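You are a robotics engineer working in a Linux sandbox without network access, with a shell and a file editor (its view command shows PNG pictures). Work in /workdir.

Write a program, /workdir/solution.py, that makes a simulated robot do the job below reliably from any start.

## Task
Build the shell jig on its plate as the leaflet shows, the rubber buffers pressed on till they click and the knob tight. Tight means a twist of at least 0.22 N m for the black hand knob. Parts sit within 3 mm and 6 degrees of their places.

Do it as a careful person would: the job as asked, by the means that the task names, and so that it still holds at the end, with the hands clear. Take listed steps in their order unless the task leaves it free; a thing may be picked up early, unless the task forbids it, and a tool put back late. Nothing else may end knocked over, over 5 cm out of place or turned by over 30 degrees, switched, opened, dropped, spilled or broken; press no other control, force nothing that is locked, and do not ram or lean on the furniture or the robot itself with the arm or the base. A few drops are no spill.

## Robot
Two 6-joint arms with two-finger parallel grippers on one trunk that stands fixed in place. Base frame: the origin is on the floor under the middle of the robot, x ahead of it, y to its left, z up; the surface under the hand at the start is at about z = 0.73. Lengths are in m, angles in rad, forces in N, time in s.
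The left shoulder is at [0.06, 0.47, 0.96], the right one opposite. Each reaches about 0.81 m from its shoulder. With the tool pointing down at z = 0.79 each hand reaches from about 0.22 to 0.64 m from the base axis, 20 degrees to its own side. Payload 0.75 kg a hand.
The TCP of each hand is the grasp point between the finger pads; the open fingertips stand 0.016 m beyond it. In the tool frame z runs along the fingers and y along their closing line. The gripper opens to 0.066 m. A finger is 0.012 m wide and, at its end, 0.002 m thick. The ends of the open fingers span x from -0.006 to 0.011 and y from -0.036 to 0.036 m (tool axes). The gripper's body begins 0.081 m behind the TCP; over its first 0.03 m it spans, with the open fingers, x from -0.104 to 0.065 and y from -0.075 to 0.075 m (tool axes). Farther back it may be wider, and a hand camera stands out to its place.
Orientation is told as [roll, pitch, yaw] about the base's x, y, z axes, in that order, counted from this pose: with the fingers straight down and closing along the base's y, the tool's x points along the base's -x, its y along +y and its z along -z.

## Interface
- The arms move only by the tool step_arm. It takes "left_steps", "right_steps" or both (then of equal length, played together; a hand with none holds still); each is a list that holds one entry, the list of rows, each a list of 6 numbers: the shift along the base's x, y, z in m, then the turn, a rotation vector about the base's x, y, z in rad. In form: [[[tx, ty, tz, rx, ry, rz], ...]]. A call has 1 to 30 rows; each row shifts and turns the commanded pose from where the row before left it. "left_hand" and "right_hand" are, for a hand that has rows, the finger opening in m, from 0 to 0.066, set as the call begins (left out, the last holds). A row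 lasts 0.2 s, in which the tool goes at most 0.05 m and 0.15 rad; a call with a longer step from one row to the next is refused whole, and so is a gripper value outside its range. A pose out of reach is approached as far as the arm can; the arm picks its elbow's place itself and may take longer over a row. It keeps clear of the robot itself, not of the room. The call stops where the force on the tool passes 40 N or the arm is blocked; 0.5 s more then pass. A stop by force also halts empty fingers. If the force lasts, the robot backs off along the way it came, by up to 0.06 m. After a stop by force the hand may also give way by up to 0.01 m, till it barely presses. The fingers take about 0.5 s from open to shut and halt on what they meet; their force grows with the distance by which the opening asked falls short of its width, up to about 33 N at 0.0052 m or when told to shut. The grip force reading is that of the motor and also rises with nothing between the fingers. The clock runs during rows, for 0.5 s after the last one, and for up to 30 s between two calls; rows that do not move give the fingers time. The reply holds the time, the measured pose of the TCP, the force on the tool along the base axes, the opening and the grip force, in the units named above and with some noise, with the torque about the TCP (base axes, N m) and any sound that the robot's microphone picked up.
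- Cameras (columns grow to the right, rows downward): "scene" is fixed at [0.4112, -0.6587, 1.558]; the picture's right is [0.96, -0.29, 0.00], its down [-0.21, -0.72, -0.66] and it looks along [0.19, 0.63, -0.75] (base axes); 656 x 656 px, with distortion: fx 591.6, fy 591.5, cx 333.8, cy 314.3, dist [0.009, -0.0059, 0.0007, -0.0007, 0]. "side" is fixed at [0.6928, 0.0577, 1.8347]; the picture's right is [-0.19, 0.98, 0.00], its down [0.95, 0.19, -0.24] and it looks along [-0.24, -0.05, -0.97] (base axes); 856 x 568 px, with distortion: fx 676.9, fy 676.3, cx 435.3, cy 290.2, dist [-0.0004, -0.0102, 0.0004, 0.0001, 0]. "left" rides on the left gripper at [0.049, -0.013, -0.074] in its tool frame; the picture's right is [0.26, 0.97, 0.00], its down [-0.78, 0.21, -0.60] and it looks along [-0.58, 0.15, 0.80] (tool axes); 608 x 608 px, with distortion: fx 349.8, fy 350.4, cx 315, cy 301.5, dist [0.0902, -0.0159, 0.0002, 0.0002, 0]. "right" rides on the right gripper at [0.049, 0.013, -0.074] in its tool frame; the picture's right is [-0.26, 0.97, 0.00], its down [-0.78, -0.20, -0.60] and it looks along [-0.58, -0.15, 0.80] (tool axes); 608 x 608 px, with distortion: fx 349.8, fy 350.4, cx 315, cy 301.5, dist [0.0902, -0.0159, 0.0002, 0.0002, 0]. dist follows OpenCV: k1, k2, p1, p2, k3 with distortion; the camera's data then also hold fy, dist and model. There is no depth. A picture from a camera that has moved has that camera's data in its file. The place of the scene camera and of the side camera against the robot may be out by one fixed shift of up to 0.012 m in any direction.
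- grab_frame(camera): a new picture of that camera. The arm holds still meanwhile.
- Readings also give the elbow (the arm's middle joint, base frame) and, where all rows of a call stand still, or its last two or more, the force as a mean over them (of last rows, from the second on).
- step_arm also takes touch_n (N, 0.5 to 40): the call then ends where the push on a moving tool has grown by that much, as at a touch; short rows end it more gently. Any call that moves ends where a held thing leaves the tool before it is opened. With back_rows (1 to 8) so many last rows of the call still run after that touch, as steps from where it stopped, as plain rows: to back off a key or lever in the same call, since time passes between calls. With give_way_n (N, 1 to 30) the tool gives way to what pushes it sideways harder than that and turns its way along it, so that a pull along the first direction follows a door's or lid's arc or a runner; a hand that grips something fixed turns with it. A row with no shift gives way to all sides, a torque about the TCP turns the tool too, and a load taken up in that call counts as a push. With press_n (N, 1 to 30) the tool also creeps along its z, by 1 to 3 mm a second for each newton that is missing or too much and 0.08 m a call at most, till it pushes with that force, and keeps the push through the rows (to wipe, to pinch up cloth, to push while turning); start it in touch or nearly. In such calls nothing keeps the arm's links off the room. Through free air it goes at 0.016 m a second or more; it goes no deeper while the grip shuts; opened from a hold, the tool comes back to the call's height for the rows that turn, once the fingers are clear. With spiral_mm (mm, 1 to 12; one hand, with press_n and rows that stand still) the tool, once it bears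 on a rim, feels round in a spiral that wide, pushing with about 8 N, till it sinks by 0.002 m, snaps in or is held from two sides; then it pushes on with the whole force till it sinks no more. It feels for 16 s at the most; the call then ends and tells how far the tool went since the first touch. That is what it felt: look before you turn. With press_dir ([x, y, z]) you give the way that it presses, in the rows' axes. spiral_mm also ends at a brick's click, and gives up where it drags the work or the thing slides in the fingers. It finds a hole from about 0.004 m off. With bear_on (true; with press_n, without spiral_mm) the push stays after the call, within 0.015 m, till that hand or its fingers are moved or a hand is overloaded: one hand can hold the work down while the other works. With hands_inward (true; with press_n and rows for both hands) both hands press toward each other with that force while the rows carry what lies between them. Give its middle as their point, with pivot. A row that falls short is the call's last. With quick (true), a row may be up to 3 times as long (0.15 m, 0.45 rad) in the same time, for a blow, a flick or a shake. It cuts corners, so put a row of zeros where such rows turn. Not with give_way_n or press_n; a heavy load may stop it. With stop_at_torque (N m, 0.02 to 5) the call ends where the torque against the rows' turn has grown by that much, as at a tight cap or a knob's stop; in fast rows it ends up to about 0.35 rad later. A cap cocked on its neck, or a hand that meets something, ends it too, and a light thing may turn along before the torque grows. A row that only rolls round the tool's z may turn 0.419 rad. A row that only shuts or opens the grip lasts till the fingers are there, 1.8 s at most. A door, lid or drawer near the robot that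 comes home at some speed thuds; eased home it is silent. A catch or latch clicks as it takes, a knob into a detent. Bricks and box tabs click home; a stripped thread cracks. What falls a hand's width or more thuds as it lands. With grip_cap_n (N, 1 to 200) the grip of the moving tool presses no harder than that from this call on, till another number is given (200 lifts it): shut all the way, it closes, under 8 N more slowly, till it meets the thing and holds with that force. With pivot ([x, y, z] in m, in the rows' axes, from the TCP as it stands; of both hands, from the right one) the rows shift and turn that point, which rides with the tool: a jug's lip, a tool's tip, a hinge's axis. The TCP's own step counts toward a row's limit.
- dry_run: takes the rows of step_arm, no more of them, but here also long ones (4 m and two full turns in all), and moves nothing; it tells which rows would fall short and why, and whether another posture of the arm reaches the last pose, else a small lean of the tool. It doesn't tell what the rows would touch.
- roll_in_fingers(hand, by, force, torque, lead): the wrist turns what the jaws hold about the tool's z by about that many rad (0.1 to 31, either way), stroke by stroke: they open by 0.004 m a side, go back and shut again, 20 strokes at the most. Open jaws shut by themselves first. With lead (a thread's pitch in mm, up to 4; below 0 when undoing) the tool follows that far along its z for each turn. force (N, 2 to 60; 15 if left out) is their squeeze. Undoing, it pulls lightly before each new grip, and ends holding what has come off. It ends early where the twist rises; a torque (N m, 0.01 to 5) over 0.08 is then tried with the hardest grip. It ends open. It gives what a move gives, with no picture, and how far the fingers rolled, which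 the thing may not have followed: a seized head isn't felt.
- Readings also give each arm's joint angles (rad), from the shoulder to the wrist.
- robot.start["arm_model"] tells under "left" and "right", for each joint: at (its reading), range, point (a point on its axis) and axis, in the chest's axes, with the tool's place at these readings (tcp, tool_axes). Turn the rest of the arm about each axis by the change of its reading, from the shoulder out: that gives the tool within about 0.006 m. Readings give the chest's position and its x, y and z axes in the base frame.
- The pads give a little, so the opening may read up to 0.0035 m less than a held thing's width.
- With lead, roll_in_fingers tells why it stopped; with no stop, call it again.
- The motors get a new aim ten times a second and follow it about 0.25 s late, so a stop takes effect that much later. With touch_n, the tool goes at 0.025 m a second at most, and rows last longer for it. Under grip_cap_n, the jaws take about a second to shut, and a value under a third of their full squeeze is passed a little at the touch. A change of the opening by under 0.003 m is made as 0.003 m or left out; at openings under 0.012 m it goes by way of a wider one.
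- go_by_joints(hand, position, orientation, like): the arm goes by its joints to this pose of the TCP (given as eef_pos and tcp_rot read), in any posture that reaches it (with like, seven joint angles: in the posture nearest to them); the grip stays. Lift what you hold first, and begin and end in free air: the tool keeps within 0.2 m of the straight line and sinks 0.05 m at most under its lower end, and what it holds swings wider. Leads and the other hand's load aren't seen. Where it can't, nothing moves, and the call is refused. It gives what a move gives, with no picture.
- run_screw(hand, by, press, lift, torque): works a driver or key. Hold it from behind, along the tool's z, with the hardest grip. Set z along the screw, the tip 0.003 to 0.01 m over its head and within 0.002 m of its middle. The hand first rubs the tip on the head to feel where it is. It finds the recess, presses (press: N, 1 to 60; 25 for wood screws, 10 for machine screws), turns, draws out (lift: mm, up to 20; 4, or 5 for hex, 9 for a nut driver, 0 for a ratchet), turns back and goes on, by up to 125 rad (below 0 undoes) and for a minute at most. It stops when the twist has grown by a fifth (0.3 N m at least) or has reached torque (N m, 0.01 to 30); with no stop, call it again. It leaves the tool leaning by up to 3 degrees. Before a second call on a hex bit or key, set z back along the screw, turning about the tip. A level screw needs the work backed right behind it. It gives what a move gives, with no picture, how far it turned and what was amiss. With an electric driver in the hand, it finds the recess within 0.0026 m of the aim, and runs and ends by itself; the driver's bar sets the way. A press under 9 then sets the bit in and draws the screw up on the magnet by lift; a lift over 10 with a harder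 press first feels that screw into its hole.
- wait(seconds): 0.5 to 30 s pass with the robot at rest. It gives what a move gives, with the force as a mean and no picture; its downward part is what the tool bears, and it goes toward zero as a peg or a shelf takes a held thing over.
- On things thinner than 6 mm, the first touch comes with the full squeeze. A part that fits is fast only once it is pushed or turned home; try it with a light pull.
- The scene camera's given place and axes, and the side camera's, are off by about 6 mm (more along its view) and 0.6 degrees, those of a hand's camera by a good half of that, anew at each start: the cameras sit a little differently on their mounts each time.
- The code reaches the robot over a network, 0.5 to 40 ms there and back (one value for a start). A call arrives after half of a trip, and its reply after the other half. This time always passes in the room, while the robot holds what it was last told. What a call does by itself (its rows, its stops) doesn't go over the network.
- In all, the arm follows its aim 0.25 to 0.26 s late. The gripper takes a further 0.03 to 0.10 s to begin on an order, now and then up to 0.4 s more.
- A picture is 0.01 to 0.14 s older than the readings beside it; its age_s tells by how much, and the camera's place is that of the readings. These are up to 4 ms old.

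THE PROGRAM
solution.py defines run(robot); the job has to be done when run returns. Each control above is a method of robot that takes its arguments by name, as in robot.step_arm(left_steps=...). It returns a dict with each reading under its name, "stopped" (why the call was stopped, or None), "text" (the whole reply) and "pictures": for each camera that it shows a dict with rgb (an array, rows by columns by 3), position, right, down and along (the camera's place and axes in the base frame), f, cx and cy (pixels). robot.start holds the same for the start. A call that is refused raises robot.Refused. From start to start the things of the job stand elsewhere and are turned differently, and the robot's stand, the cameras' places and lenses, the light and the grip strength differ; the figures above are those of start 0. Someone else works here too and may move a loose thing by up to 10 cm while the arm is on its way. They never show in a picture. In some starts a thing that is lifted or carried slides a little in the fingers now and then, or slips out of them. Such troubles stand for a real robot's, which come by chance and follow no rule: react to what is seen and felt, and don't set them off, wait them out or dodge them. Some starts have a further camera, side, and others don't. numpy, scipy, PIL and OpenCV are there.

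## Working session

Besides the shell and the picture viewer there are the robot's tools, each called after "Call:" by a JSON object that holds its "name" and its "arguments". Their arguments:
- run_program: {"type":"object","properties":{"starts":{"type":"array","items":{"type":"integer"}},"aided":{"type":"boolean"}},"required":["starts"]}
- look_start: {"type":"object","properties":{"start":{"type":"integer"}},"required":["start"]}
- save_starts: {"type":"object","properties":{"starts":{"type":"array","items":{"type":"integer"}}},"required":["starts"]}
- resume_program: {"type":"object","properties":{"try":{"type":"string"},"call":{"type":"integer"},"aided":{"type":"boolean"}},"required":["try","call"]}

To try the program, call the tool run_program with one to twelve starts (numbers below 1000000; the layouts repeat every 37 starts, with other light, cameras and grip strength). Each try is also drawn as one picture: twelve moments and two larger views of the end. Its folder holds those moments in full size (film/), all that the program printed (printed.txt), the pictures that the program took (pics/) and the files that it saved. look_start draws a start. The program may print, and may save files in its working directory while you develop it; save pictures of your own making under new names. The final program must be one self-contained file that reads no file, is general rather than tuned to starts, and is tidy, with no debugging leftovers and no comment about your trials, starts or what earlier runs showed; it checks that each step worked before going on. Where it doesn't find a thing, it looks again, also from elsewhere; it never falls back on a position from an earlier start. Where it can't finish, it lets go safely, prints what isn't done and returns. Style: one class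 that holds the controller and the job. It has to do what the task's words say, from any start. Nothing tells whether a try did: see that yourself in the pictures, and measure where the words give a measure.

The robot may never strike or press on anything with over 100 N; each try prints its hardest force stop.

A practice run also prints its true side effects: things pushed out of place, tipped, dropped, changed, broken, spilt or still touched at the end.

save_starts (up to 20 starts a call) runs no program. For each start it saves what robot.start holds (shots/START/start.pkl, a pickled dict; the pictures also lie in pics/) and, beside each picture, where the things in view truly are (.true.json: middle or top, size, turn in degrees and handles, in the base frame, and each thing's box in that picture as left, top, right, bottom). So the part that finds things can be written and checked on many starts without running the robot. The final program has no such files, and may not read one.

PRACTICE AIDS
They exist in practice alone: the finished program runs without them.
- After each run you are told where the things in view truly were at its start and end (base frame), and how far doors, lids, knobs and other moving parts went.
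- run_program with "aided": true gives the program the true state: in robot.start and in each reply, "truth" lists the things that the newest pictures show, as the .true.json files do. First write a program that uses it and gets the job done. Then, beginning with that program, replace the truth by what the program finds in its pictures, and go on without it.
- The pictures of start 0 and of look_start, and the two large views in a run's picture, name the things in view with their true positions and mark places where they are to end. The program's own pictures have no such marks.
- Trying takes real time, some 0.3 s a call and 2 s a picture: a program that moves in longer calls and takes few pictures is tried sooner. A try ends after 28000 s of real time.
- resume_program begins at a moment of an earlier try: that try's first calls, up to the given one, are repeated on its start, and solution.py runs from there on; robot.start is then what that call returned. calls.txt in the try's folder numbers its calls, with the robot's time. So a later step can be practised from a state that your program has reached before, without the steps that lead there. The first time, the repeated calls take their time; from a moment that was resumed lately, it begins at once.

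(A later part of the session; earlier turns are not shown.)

```bash
cd /workdir && ls && wc -l src/*.py && cat src/head.py src/g1_shapes.py src/g2_view.py
```

```text
G.pkl
a1.py
a2.py
a3.py
a4.py
b1.py
b2.py
b3.py
ba.py
ba2.py
ba3.py
base.py
bufstat.py
build.py
cams.pkl
cams2.pkl
cams7.pkl
cl.py
dev.py
drv.py
e1.py
e10.py
e2.py
e3.py
e4.py
e5.py
e6.py
e7.py
e8.py
e9.py
ed.py
fing.pkl
harness.py
kin.py
l1.txt
l2.txt
lg.sh
lib0.py
m1.py
m2.py
meas.py
near.py
p1.py
p2.py
p3.py
p4.py
p5.py
p6.py
p7.py
pics
r1.pkl
r2.pkl
runs
sh.py
shots
solution.py
sp.py
src
src_026
src_029
start0
t.py
t2.py
t_fb.py
t_r30.py
t_reach.py
t_sl.py
t_stop.py
v
   153 src/c1_motion.py
   121 src/c2_room.py
   111 src/c3_look.py
   169 src/c4_parts.py
   137 src/c5_plan.py
   165 src/c6_handle.py
    70 src/c7_knob.py
   198 src/c8_job.py
   136 src/g1_shapes.py
   187 src/g2_view.py
   112 src/g3_arm.py
   147 src/g4_things.py
     9 src/g5_const.py
    86 src/g6_finding.py
   115 src/g7_grips.py
    10 src/head.py
     4 src/tail.py
  1930 total
from contextlib import suppress
from itertools import product
from types import SimpleNamespace as Record

import cv2
import numpy as np
from scipy import ndimage
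from scipy.spatial import cKDTree
from scipy.spatial.transform import Rotation

# ---------------------------------------------------------------- small geometry
EX, EY, EZ = np.eye(3)
STILL = np.eye(4)


def turn(vector):
    """Rotation matrix of a rotation vector."""
    return cv2.Rodrigues(np.asarray(vector, float))[0]


def turn_between(new, old):
    """Rotation vector that takes the axes `old` to the axes `new`."""
    return Rotation.from_matrix(new @ old.T).as_rotvec()


def unit(v):
    return v / np.maximum(np.linalg.norm(v, axis=-1, keepdims=True), 1e-12)


def wrap(angle):
    return (angle + np.pi) % (2 * np.pi) - np.pi


def pose(R=None, p=(0, 0, 0)):
    T = np.eye(4)
    T[:3, 3] = p
    if R is not None:
        T[:3, :3] = R
    return T


def inverse(T):
    return pose(T[:3, :3].T, -T[:3, :3].T @ T[:3, 3])


def apply(T, points):
    return np.asarray(points, float) @ T[:3, :3].T + T[:3, 3]


def nudged(T, twist, about=None):
    """T turned by twist[:3] about a point (its origin by default) and shifted by twist[3:]."""
    about = T[:3, 3] if about is None else about
    R = turn(twist[:3])
    return pose(R @ T[:3, :3], about + R @ (T[:3, 3] - about) + twist[3:])


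def twist_between(new, old):
    return np.r_[turn_between(new[:3, :3], old[:3, :3]), new[:3, 3] - old[:3, 3]]


# ---------------------------------------------------------------- shapes (drawn in mm)
def ring(outline, z):
    return np.c_[np.asarray(outline, float), np.full(len(outline), float(z))]


def circle(r, x=0, y=0, n=32):
    a = np.arange(n) * 2 * np.pi / n
    return np.c_[x + r * np.cos(a), y + r * np.sin(a)]


def oblong(x0, x1, y0, y1, r=0):
    if not r:
        return np.array([(x1, y1), (x0, y1), (x0, y0), (x1, y0)], float)
    a = np.linspace(0, np.pi / 2, 6)
    middles = oblong(x0 + r, x1 - r, y0 + r, y1 - r)
    return np.vstack([m + r * np.c_[np.cos(a + k * np.pi / 2), np.sin(a + k * np.pi / 2)]
                      for k, m in enumerate(middles)])


def slab(outline, z0, z1):
    return [ring(outline, z0), ring(outline, z1)]


def lathe(profile, x=0, y=0):
    return [ring(circle(r, x, y), z) for r, z in profile]


def loft_edges(rings, step):
    """Points on the edges of a surface through rings, with tangents and both faces' normals."""
    rings = np.array(rings)
    along = np.roll(rings, -1, axis=1) - rings
    across = np.diff(rings, axis=0)
    faces = unit(np.cross(along[:-1] + along[1:], across))
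    up = np.tile(EZ, (1, rings.shape[1], 1))
    rising = np.sign(across[:, 0, 2]) if len(rings) > 1 else [-1, 1]
    capped = np.concatenate([-up * rising[0], faces, up * rising[-1]])
    start, span, one, two = (np.concatenate([a.reshape(-1, 3), b.reshape(-1, 3)]) for a, b in (
        (rings, rings[:-1]), (along, across), (capped[:-1], faces), (capped[1:], np.roll(faces, 1, axis=1))))
    length = np.linalg.norm(span, axis=1)
    count = np.floor(length / step + 0.9173).astype(int)
    k = np.repeat(np.arange(len(count)), count)
    share = (np.arange(len(k)) - np.repeat(np.cumsum(count) - count, count) + 0.5) / count[k]
    sharp = ((one * two).sum(1) < 0.9) | (len(rings) == 1)
    return start[k] + share[:, None] * span[k], unit(span[k]), one[k], two[k], sharp[k], length[k] / count[k]


def voxels(lofts, size):
    """The solid that the lofts enclose, as a grid that stays a little inside its surface."""
    points = np.vstack([r for rings in lofts for r in rings])
    low, high = points.min(0) - 2 * size, points.max(0) + 2 * size
    nx, ny, nz = np.ceil((high - low) / size).astype(int)
    grid = np.zeros((nz, ny, nx), np.uint8)
    for k in range(nz):
        z = low[2] + (k + 0.5) * size
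        for rings in lofts:
            for a, b in zip(rings, rings[1:]):
                if (a[0, 2] < z) != (b[0, 2] < z):
                    cut = a + (b - a) * (z - a[0, 2]) / (b[0, 2] - a[0, 2])
                    corners = np.round(((cut[:, :2] - low[:2]) / size - 0.5) * 16).astype(np.int32)
                    grid[k] ^= cv2.fillPoly(np.zeros((ny, nx), np.uint8), [corners], 1, shift=4)
        grid[k] = cv2.erode(grid[k], np.ones((3, 3), np.uint8))
    grid[1:-1] &= grid[2:] & grid[:-2]
    return Record(grid=grid > 0, low=low / 1000, high=high / 1000, size=size / 1000)


def thinned(points, size):
    cells = np.round(points / size).astype(np.int64)
    return points[np.unique(cells @ (1 << 40, 1 << 20, 1), return_index=True)[1]]


def shape(*pieces):
    """Edges, solids and skin of a thing. A piece is (lofts, frame, edge step, voxel size or None)."""
    edges, solids, skin = [], [], []
    for lofts, frame, step, size in pieces:
        R = frame[:3, :3]
        for rings in lofts:
            point, tangent, one, two, sharp, length = loft_edges(rings, step)
            edges.append((apply(frame, point / 1000), tangent @ R.T, one @ R.T, two @ R.T, sharp, length / 1000))
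        if size:
            solid = voxels(lofts, size)
            cells = np.argwhere(solid.grid & ~ndimage.binary_erosion(solid.grid))[:, ::-1]
            solids.append((frame, solid))
            skin.append(apply(frame, solid.low + (cells + 0.5) * solid.size))
    point, tangent, one, two, sharp, length = (np.concatenate(c) for c in zip(*edges))
    return Record(point=point, tangent=tangent, one=one, two=two, sharp=sharp, length=length, solids=solids,
                  skin=thinned(np.vstack([point] + skin), 0.0007), outline=thinned(point, 0.003))
# ---------------------------------------------------------------- pictures
def make_view(picture):
    axes = np.array([picture['right'], picture['down'], picture['along']], float).T
    image = cv2.GaussianBlur(np.asarray(picture['rgb'], np.float32), (0, 0), 0.6)
    return Record(T=pose(Rotation.from_matrix(axes).as_matrix(), picture['position']), image=image,
                  f=np.array([picture['f'], picture.get('fy', picture['f'])]),
                  centre=np.array([picture['cx'], picture['cy']]),
                  dist=np.array(picture.get('dist', np.zeros(5)), float),
                  hidden=np.zeros(image.shape[:2], bool))


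def project(view, points):
    local = (points - view.T[:3, 3]) @ view.T[:3, :3]
    depth = np.maximum(local[:, 2], 1e-3)
    x, y = local[:, 0] / depth, local[:, 1] / depth
    k1, k2, p1, p2 = view.dist[:4]
    r2 = np.minimum(x * x + y * y, 2.5)
    gain = 1 + k1 * r2 + k2 * r2 * r2
    return np.c_[x * gain + 2 * p1 * x * y + p2 * (r2 + 2 * x * x),
                 y * gain + 2 * p2 * x * y + p1 * (r2 + 2 * y * y)] * view.f + view.centre


def rays(view, pixels):
    matrix = np.array([[view.f[0], 0, view.centre[0]], [0, view.f[1], view.centre[1]], [0, 0, 1]])
    flat = cv2.undistortPoints(np.asarray(pixels, float).reshape(-1, 1, 2), matrix, view.dist).reshape(-1, 2)
    return unit(np.c_[flat, np.ones(len(flat))] @ view.T[:3, :3].T)


def in_sight(view, pixels):
    height, width = view.hidden.shape
    inside = ((pixels > 3) & (pixels < (width - 4, height - 4))).all(1)
    u, v = np.clip(pixels + 0.5, 0, (width - 1, height - 1)).astype(int).T
    return inside & ~view.hidden[v, u]


def covered(eye, points, bodies):
    """Which of the points lie behind one of the bodies, seen from the eye."""
    result = np.zeros(len(points), bool)
    for body in bodies:
        for frame, solid in body.shape.solids:
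            into = inverse(body.T @ frame)
            start = apply(into, points)
            way = apply(into, eye) - start
            far = np.linalg.norm(way, axis=1)
            way = way / far[:, None] + 1e-9
            a, b = (solid.low - start) / way, (solid.high - start) / way
            enter = np.maximum(np.minimum(a, b).max(1), 0.0007)
            leave = np.minimum(np.maximum(a, b).min(1), far)
            k = np.nonzero((leave > enter) & ~result)[0]
            if len(k):
                t = enter[k, None] + (leave - enter)[k, None] * np.linspace(0.01, 0.99, 24) ** 1.3
                cell = ((start[k, None] + t[..., None] * way[k, None] - solid.low) / solid.size).astype(int)
                cell = np.clip(cell, 0, np.array(solid.grid.shape[::-1]) - 1)
                result[k] = solid.grid[cell[..., 2], cell[..., 1], cell[..., 0]].any(1)
    return result


def visible_edges(view, body, bodies, spacing=3.0):
    """Indices of evenly spread edge points of the body that the view should show."""
    s = body.shape
    eye = apply(inverse(body.T), view.T[:3, 3])
    sight = eye - s.point
    one, two = (s.one * sight).sum(1) > 0, (s.two * sight).sum(1) > 0
    k = np.nonzero((one != two) | (s.sharp & one))[0]
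    points = apply(body.T, s.point[k])
    pixels = project(view, points)
    keep = in_sight(view, pixels) & ((points - view.T[:3, 3]) @ view.T[:3, 2] > 0.015)
    k, points, pixels = k[keep], points[keep], pixels[keep]
    onward = project(view, points + (s.tangent[k] * s.length[k, None]) @ body.T[:3, :3].T)
    count = np.floor(np.cumsum(np.minimum(np.linalg.norm(onward - pixels, axis=1) / spacing, 1)) + 0.5)
    keep = np.diff(count, prepend=0) > 0
    k, points = k[keep], points[keep]
    return k[~covered(view.T[:3, 3], points, bodies)]


def match_edges(view, points, tangents, sigma):
    """For each edge point: how far off (px) the likeliest edge of the picture runs, how that
    changes as the point moves (px per m), and how far the match can be trusted."""
    pixels = project(view, points)
    along = unit(project(view, points + 1e-4 * tangents) - pixels)
    normal = np.c_[-along[:, 1], along[:, 0]]
    reach = int(np.ceil(2.5 * sigma))
    offsets = np.arange(-reach - 1.5, reach + 2)
    lines = []
    for side in (-1.5, 0, 1.5):
        at = (pixels[:, None] + side * along[:, None] + offsets[:, None] * normal[:, None]).astype(np.float32)
        lines.append(cv2.remap(view.image, at[..., 0], at[..., 1], cv2.INTER_LINEAR, borderMode=cv2.BORDER_REPLICATE))
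    profile = sum(lines) / 3
    step = np.linalg.norm(np.diff(profile, axis=1), axis=2)
    a, b, c = step[:, :-2], step[:, 1:-1], step[:, 2:]
    slant = np.linalg.norm(lines[2] - lines[0], axis=2)
    slant = (slant[:, 1:-2] + slant[:, 2:-1]) / 6
    strength = np.maximum(b - 1.5 * slant, 0) * ((b > a) & (b >= c) & (b > 3.5))
    off = np.arange(-reach, reach + 1) + np.clip(0.5 * (a - c) / np.minimum(a - 2 * b + c, -1e-6), -0.5, 0.5)
    weight = (strength / (strength + 8)) ** 2 * np.exp(-0.5 * (off / sigma) ** 2)
    best = np.arange(len(points)), weight.argmax(1)
    off = off[best]
    trust = weight[best] / (weight.sum(1) + 0.1) * in_sight(view, pixels + off[:, None] * normal)
    slope = np.stack([((project(view, points + 1e-5 * e) - pixels) * normal).sum(1) for e in np.eye(3)], 1) / 1e-5
    return off, slope, trust


def edge_points(view, movers, bodies, spacing=3.0):
    picks = [(body, visible_edges(view, body, bodies, spacing)) for body in movers]
    return (np.vstack([apply(body.T, body.shape.point[k]) for body, k in picks]),
            np.vstack([body.shape.tangent[k] @ body.T[:3, :3].T for body, k in picks]))


def as_if_moved(view, motion):
    """The view in which things look as if they had made the motion."""
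    return Record(**{**vars(view), 'T': inverse(motion) @ view.T})


def align(view, movers, bodies, centre, spread, reach, motion=STILL):
    """The motion that lays the movers' edges on the picture's. `spread` is its covariance beforehand,
    as a twist about `centre`; `reach` is how far (px) edges are sought at first."""
    stiffness = np.linalg.inv(spread)
    coarse = np.geomspace(max(reach, 1.2), 1.2, 2 + int(4 * np.log(max(reach, 1.2))))
    for sigmas in (coarse, (1.2, 0.8, 0.8)):
        points, tangents = edge_points(as_if_moved(view, motion), movers, bodies)
        if len(points) < 8:
            return Record(motion=STILL, spread=spread, score=0.0, count=0)
        for sigma in sigmas:
            off, slope, trust = match_edges(as_if_moved(view, motion), points, tangents, sigma)
            rows = np.c_[np.cross(points - centre, slope), slope]
            weight = trust / ((2.5 * sigma) ** 2 + (slope ** 2).sum(1) * 0.0005 ** 2)
            known = stiffness + rows.T @ (rows * weight[:, None])
            twist = twist_between(motion @ pose(p=centre), pose(p=centre))
            motion = motion @ nudged(STILL, np.linalg.solve(known, rows.T @ (weight * off) - stiffness @ twist), centre)
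    return Record(motion=motion, spread=np.linalg.inv(known), score=trust.mean(), count=len(points))


def edge_maps(view):
    """For twelve directions, how near each pixel is to an edge across that direction."""
    smooth = cv2.GaussianBlur(view.image, (0, 0), 1.0)
    gx, gy = cv2.Sobel(smooth, cv2.CV_32F, 1, 0) / 8, cv2.Sobel(smooth, cv2.CV_32F, 0, 1) / 8
    maps = []
    for cos, sin in np.float32(circle(1, n=24)[:12]):
        across, along = np.linalg.norm(gx * cos + gy * sin, axis=2), np.linalg.norm(gy * cos - gx * sin, axis=2)
        edge = np.maximum(across - 2 * along, 0)
        edge = cv2.dilate(edge / (edge + 4) * ~view.hidden, np.ones((5, 5)))
        maps.append(np.pad(cv2.GaussianBlur(edge, (0, 0), 2.5), 1))
    return np.array(maps)


def edge_directions(view, points, tangents):
    """The pixels of edge points, and which of the twelve edge maps belongs to each."""
    pixels = project(view, points)
    along = project(view, points + 1e-4 * tangents) - pixels
    return pixels, np.round(np.arctan2(along[:, 0], -along[:, 1]) * 12 / np.pi).astype(int) % 12


def nearness(maps, pixels, direction):
    u, v = np.clip(pixels + 1.5, 0, np.array(maps.shape[:0:-1]) - 1).astype(int).transpose(2, 0, 1)
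    return maps[direction, v, u]


def search(view, movers, bodies, centre, spread, tries):
    """Like `align`, for a motion that may be large: the likeliest of many are followed up."""
    points, tangents = edge_points(view, movers, bodies, 12 if len(movers) > 1 else 6)
    if len(points) < 4:
        return Record(motion=STILL, spread=spread, score=0.0, count=0)
    direction = edge_directions(view, points, tangents)[1]
    twists = np.random.default_rng(0).multivariate_normal(np.zeros(6), 1.5 * spread, tries)
    scores = []
    for some in np.array_split(twists, tries // 500):
        moved = (points - centre) @ Rotation.from_rotvec(some[:, :3]).as_matrix().transpose(0, 2, 1)
        pixels = project(view, (moved + centre + some[:, None, 3:]).reshape(-1, 3)).reshape(len(some), -1, 2)
        scores.append(nearness(view.maps, pixels, direction).sum(1))
    fits = [align(view, movers, bodies, centre, spread, 7, nudged(STILL, twists[k], centre))
            for k in np.argsort(-np.concatenate(scores))[:6]]
    return max(fits, key=lambda fit: fit.score ** 2 * fit.count)


def find_again(view, body, bodies, centre, usual, unusual, starts=(STILL,)):
    """The motion of a body within its usual spread, unless one fits clearly better that lies within the
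    unusual spread around one of the `starts`. Also tells whether that is so."""
    near = align(view, [body], bodies, centre, usual, 6)
    best, bar = near, max(near.score + 0.04, 0.4)
    for start in starts:
        moved = Record(**{**vars(body), 'T': start @ body.T})
        far = search(view, [moved], [moved if other is body else other for other in bodies], apply(start, centre), unusual, 4000)
        if far.score > bar and far.count > 0.5 * near.count:
            best, bar = Record(**{**vars(far), 'motion': far.motion @ start}), far.score
    return best, best is not near
```

```bash
cd /workdir && cat src/g3_arm.py src/g4_things.py src/g5_const.py
```

```text
# ---------------------------------------------------------------- the arms
SHOULDER = {'left': np.array([0.06, 0.47, 0.96]), 'right': np.array([0.06, -0.47, 0.96])}
MIRROR = {'left': np.array([-1, 1, 1, -1, 1, -1]), 'right': np.ones(6)}
AXES = np.array([EZ, EY, EY, EZ, EY, EZ])
LINKS = np.array([(0, 0, 0), (0, 0, 0), (0.0595, 0, 0.3), (0, 0, 0.3), (0, 0, 0), (0, 0, 0)])
UPPER_ARM, FOREARM, WRIST_TO_TCP = np.linalg.norm(LINKS[2]), LINKS[3, 2], 0.1997
PAD, TIP, TIP_SIZE = np.array([(2.7, 0, 12), (2.7, 0, 17), (5, 1.75, 0)]) / 1000

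# What is unknown of an arm: where its joints read zero, how they sag, where its base and its hand sit,
# and a small rest that changes from move to move.
ZERO, SAG, BASE, TOOL, REST = np.s_[:6], np.s_[6:12], np.s_[12:15], np.s_[15:21], np.s_[21:]
ERROR_SPREAD = np.r_[0.025, 0.02, 0.02, [0.05] * 3, 0, [0.002] * 2, [0.008] * 3, [0.012] * 3, [0.008] * 3, [0.001] * 3,
                     [0.001] * 3, [0.0005] * 3]


def chain(side, q):
    """The TCP's pose, and each joint's axis and place, at the joint angles q."""
    R, p, axes, places = np.eye(3), SHOULDER[side], [], []
    for angle, axis, link in zip(q, AXES, LINKS):
        p = p + R @ link
        R = R @ turn(axis * angle)
        axes.append(R @ axis)
        places.append(p)
    return pose(R, p + WRIST_TO_TCP * R[:, 2]), np.array(axes), np.array(places)


def joints_for(side, T):
    """Joint angles that bring the TCP to T (one pose or many), or as near as the stretched arm gets."""
    x, y, z = (T[..., :3, 3] - WRIST_TO_TCP * T[..., :3, 2] - SHOULDER[side]).T
    far = (x * x + y * y + z * z - UPPER_ARM ** 2 - FOREARM ** 2) / (2 * UPPER_ARM * FOREARM)
    bend, kink = np.arccos(np.clip(far, -1, 1)), np.arctan2(LINKS[2, 0], LINKS[2, 2])
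    waist = np.arctan2(y, x)
    lift = np.arctan2(np.hypot(x, y), z) - np.arctan2(FOREARM * np.sin(bend), UPPER_ARM + FOREARM * np.cos(bend))
    forearm = Rotation.from_euler('ZY', np.array([waist, lift + bend]).T).as_matrix()
    R = np.einsum('...ki,...kj->ij...', forearm, T[..., :3, :3])
    return np.array([waist, lift - kink, bend + kink, np.arctan2(R[1, 2], R[0, 2]),
                     np.arccos(np.clip(R[2, 2], -1, 1)), np.arctan2(R[2, 1], -R[2, 0])]).T


def torques(side, q, point, force):
    """The joint torques that push with a force at a point."""
    _, axes, places = chain(side, q)
    return np.cross(axes, point - places) @ force


def weight_torques(side, q, load=0.0):
    """The joint torques that carry the arm and a load (kg) in its hand."""
    T, axes, places = chain(side, q)
    masses = ((places[1:3].mean(0), 0.8, 2), (places[2:4].mean(0), 0.75, 3),
              (apply(T, (-0.025, 0, -0.11)), 0.75, 6), (apply(T, (0, 0, 0.05)), load, 6))
    return sum(9.81 * mass * np.cross(axes, at - places)[:, 2] * (np.arange(6) < borne_by)
               for at, mass, borne_by in masses)


def true_hand(side, q, error, load=0.0):
    """Where the hand truly is when the joints read q."""
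    T = chain(side, q + error[ZERO] - error[SAG] * weight_torques(side, q, load))[0]
    T = T @ nudged(np.eye(4), error[TOOL] + error[REST])
    return pose(T[:3, :3], T[:3, 3] + error[BASE])


def joints_to_read(side, T, error, load=0.0):
    """What the joints read when the hand truly is at T."""
    T = pose(T[:3, :3], T[:3, 3] - error[BASE]) @ inverse(nudged(np.eye(4), error[TOOL] + error[REST]))
    q = joints_for(side, T) - error[ZERO]
    return q + error[SAG] * weight_torques(side, q, load)


def error_slopes(side, q, error, load, about):
    """How the hand turns about a point and shifts with each of the arm's errors."""
    T, axes, places = chain(side, q + error[ZERO])
    about = about - error[BASE]
    joints = np.c_[axes, np.cross(axes, about - places)]
    own = T[:3, :3].T
    tool = np.r_[np.c_[own, np.cross(own, about - T[:3, 3])], np.c_[0 * own, own]]
    return np.r_[joints, -joints * weight_torques(side, q, load)[:, None], np.eye(6)[3:], tool, tool].T


LOWEST = np.array([-1.9, -1.6, 0.36, -2.7, 0.25, -2.85])
HIGHEST = np.array([1.9, 1.2, 2.75, 2.7, 2.05, 2.85])
STIFFNESS = np.array([45, 125, 100, 20, 55, 15])
# A joint sags under the weight that it carries, and trails its aim by its friction (rad, rad per N m).
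DROOP = np.array([0, 0.0029, 0.0023, 0.011, 0.005, 0.02])
FRICTION = np.array([0.0028, 0.0045, 0.007, 0.003, 0.003, 0.003])
LOAD_FRICTION = np.array([0, 0.0015, 0, 0, 0, 0])


def usual_lag(side, q, way, load):
    own, carried = weight_torques(side, q), weight_torques(side, q, load)
    return way * (FRICTION + LOAD_FRICTION * np.abs(carried)) + DROOP * own + (carried - own) / STIFFNESS


def tool_axes(heading, lean, roll=0.0):
    """Fingers down, leaning toward a heading, and rolled about their length."""
    return turn(EZ * heading) @ turn(-EY * lean) @ np.diag([-1.0, 1, -1]) @ turn(EZ * roll)


def heading_to(side, point):
    return np.arctan2(*(point - SHOULDER[side])[1::-1])


def shifted(T, by):
    return pose(T[:3, :3], T[:3, 3] + by)


def between(start, end, step):
    """Poses along the straight way from start (left out) to end."""
    twist = twist_between(end, start)
    count = int(np.ceil(max(np.linalg.norm(twist[3:]), 0.2 * np.linalg.norm(twist[:3]), 1e-9) / step))
    return [nudged(start, twist * k / count) for k in range(1, count + 1)]


# ---------------------------------------------------------------- the kit (mm)
# The board's frame lies on the mat under the middle of the jig; a part's lies in the middle of its foot.
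MAT, MAT_THICK = (-176.5, 138.5, -404.5, 405), 12
PLATE, PLATE_TOP = (-100, 100, -203.3, 170.2), 14.7
BLOCK, BLOCK_TOP = (84.9, 124.7, -375.2, -245.5), 11.7
PLATE_LABEL, MAT_LABEL = (-88.9, -71, -187.9, -112.9), (-176.5, -162.3, -75.4, 75.4)
POST_Y, STUD_Y, PIN_Y, STUD_HIGH = 148.2, -158.3, -186.3, 41.3
SLOT_X, RIB_Y, PEG_X = 24, 62, 56
SHELF = {'low rib': 72.1, 'tall rib': 94.9}
RACK = ('low rib', 'tall rib', 'low rib', 'long rib', 'long rib')
RACK_X, RACK_Y, RACK_PITCH, RACK_HIGH, RACK_AREA = -10, 216, 43, 21.5, (-70, 50, 200, 405)
SHELL = (98, 125, 135)
UPRIGHT = pose(turn(EX * np.pi / 2))


def bore(r, x, y, top, bottom, chamfer=1.2):
    return lathe([(r + chamfer, top), (r, top - chamfer), (r, bottom)], x, y)


def board_shape():
    plate = [slab(oblong(*PLATE, 8), 0, PLATE_TOP), bore(5.2, 0, POST_Y, PLATE_TOP, 4),
             bore(4.2, 0, PIN_Y, PLATE_TOP, 4)]
    for x in (-SLOT_X, SLOT_X):
        plate.append([ring(oblong(x - 6.4 - wider, x + 6.4 + wider, -60.6 - wider, 60.6 + wider), PLATE_TOP - deep)
                      for wider, deep in ((1.2, 0), (0, 1.2), (0, 10.7))])
    block = [slab(oblong(*BLOCK, 3), 0, BLOCK_TOP), bore(5.2, 104, -270.8, BLOCK_TOP, 2, 0.1),
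             bore(4.2, 104, -345.1, BLOCK_TOP, 2, 0.1)]
    stud = [lathe([(3.9, PLATE_TOP), (3.9, PLATE_TOP + STUD_HIGH - 1), (2.9, PLATE_TOP + STUD_HIGH)], 0, STUD_Y)]
    cheeks = [slab(oblong(-12, 12, -3.2, 3.2) + (RACK_X + x, RACK_Y + RACK_PITCH * k + y), 0, RACK_HIGH)
              for k in range(len(RACK)) for x in (-45, 45) for y in (-10.2, 10.2)]
    printed = [[ring(oblong(*PLATE_LABEL), PLATE_TOP)], [ring(oblong(*MAT_LABEL), 0)], [ring(oblong(*MAT), 0)]]
    return shape((plate, STILL, 1.5, 0.7), (block, STILL, 1.5, 0.7), (stud, STILL, 1.5, 0.5),
                 (cheeks, STILL, 2, 0.8), (printed, STILL, 2, None))


def arc(wide, high, x0, x1, n):
    t = np.linspace(np.arccos(x0 / wide), np.arccos(x1 / wide), n)
    return np.c_[wide * np.cos(t), high * np.sin(t)]


def rib_piece(half):
    return [slab(np.vstack([half, half[::-1] * (-1, 1)]), -6, 6)], UPRIGHT, 2, 0.6


def long_rib_shape():
    wide, high = np.array(SHELL[1:]) * np.sqrt(1 - (SLOT_X / SHELL[0]) ** 2)
    slot, floor, chamfer = 6.3, 54.6, 3

    def lip(x, lower=0.0):
        return x, high * np.sqrt(1 - (x / wide) ** 2) - chamfer - lower

    return shape(rib_piece(np.vstack([
        [(60, -10), (60, 0)], arc(wide, high, wide, RIB_Y + slot + chamfer, 16),
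        [lip(RIB_Y + slot, 1.5), (RIB_Y + slot, floor), (RIB_Y - slot, floor), lip(RIB_Y - slot)],
        arc(wide, high, RIB_Y - slot - chamfer, slot + chamfer, 8), [lip(slot), (slot, floor)]])))


def cross_rib_shape(kind, y):
    wide, high = np.array(SHELL[::2]) * np.sqrt(1 - (y / SHELL[1]) ** 2)
    shelf, slot, wall = SHELF[kind], 6.5, 43
    half = np.vstack([[(SLOT_X - slot, 0), (SLOT_X - slot, 55.8), (SLOT_X + slot, 55.8), (SLOT_X + slot, 0)],
                      arc(wide, high, wide, wide * np.sqrt(1 - (shelf / high) ** 2), 12), [(wall, shelf)],
                      arc(wide, high, wall, 3, 9)])
    pegs = [lathe([(3.8, shelf), (3.8, shelf + 9), (2.8, shelf + 10)], x) for x in (-PEG_X, PEG_X)]
    return shape(rib_piece(half), (pegs, STILL, 1.5, 0.5))


def star(inset):
    a = np.arange(60) * np.pi / 30
    r = np.interp(np.abs(wrap(5 * a - np.pi / 2)), np.linspace(0, np.pi, 7), (19.7, 19.6, 19.2, 18.4, 17.5, 17.1, 16.9)) - inset
    return np.c_[r * np.cos(a), r * np.sin(a)]


def kit_shapes():
    def small(*lofts):
        return shape((lofts, STILL, 1, 0.4))

    buffer = lathe([(4, 10), (4, 0.5), (4.5, 0), (10, 0), (10, 14), (7, 17)])
    return {
        'board': board_shape(),
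        'long rib': long_rib_shape(),
        'tall rib': cross_rib_shape('tall rib', 0),
        'low rib': cross_rib_shape('low rib', RIB_Y),
        'buffer': small(buffer),
        'squeezed buffer': small([level * (0.975, 0.925, 0.975) + 0.2 * EZ for level in buffer]),
        'post': small(lathe([(4, 0), (5, 1), (5, 10), (10, 10), (10, 38), (8, 40)])),
        'pin': small(lathe([(3, 0), (4, 1), (4, 10), (7, 10), (7, 28), (4, 28), (4, 37), (3, 38)])),
        'sleeve': small(lathe([(9, 0), (9, 18)]), lathe([(5.4, 18), (4.4, 17), (4.4, 1), (5.4, 0)])),
        'strap': small(slab(oblong(-36.5, 36.5, -13, 13, 3), 0, 12),
                       bore(4.4, 3.5, 0, 12, 0), bore(4.4, -24.6, 0, 12, 0)),
        'knob': small(lathe([(8.2, 0), (8.2, 9.3)]), [ring(star(0), 9.3), ring(star(0), 21.3), ring(star(2.7), 24)]),
    }


# ---------------------------------------------------------------- the hand (mm, tool frame)
OPEN, SHUT = 0.066, 0.004
# Cuts through a finger: z, x from and to, and y from and to, counted outward from its pad.
FINGER = ((17, -2.3, 7.7, 0, 1.75), (-30, -18.7, 17.2, 4.35, 22), (-47, -23, 23, 6, 23.5), (-51.5, -24, 32, 6.5, 22),
          (-68, -16, 22, 5.5, 29))


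def finger_rings(sign):
    return [ring(oblong(x0, x1, *sorted((sign * y0, sign * y1))), z) for z, x0, x1, y0, y1 in FINGER[::-1]]


def fingertips_shape(gap):
    """The outlines of both fingers' ends, by which a hand's camera finds how it sits."""
    tips = shape(*(([finger_rings(sign)[-2:]], pose(p=sign * gap / 2 * EY), 0.6, None) for sign in (-1, 1)))
    tips.sharp[:] = False
    at_root = tips.point[:, 2] < (FINGER[1][0] + 0.5) / 1000
    tips.one[at_root] = tips.two[at_root]
    return tips


def skin_points(rings, step):
    """Points all over a surface through rings."""
    levels = [a + (b - a) * t for a, b in zip(rings, rings[1:])
              for t in np.linspace(0, 1, 2 + int(abs(b[0, 2] - a[0, 2]) / step))]
    return thinned(np.vstack([loft_edges([level], step)[0] for level in levels]), step) / 1000


FINGER_SKIN = np.vstack([skin_points(finger_rings(1)[-2:], 2.5), skin_points(finger_rings(1)[:-1], 5)])
PALM = [skin_points(slab(oblong(-27, 20, -75, 75), -100, -75), 8),
        skin_points(slab(oblong(-104, -30, -26, 26), -142, -92), 9),
        skin_points(slab(oblong(20, 64, -25, 25), -93, -71), 6),
        skin_points(slab(circle(38), -235, -100), 14)]


def hand_skin(*gaps):
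    """Points all over the hand, with the fingers at each of the gaps."""
    finger = np.vstack([FINGER_SKIN + gap / 2 * EY for gap in gaps])
    return np.vstack([finger, finger * (1, -1, 1), *PALM])


def hand_mask(view, hand, gap, whole=False):
    """Which pixels of a view the fingers of a hand fill, or the whole hand."""
    pieces = [loft_edges(piece, 2)[0] / 1000 + sign * gap / 2 * EY
              for sign in (-1, 1) for piece in zip(finger_rings(sign), finger_rings(sign)[1:])]
    mask = np.zeros(view.hidden.shape, np.uint8)
    for points in pieces + PALM * whole:
        local = apply(inverse(view.T) @ hand, points)
        pixels = project(view, apply(hand, points[local[:, 2] > 0.4 * np.linalg.norm(local, axis=1)]))
        if len(pixels) > 2:
            cv2.fillConvexPoly(mask, cv2.convexHull(np.round(pixels).astype(np.int32)), 1)
    return cv2.dilate(mask, np.ones((7, 7), np.uint8)) > 0




# The height map: its corner and size in the board's frame, how far the hands may go ahead and to the
# left, and the margins that it tells apart (mm).
MAP_CORNER, MAP_SIZE, BOUNDS = (-420, -680), (700, 1330), (240, 600)
MARGINS = (0, 1, 2, 3, 5, 8, 12, 16)
TABLE_TOP, TRUNK_FRONT, TRUNK_TOP = 0.73, 0.185, 0.835
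```

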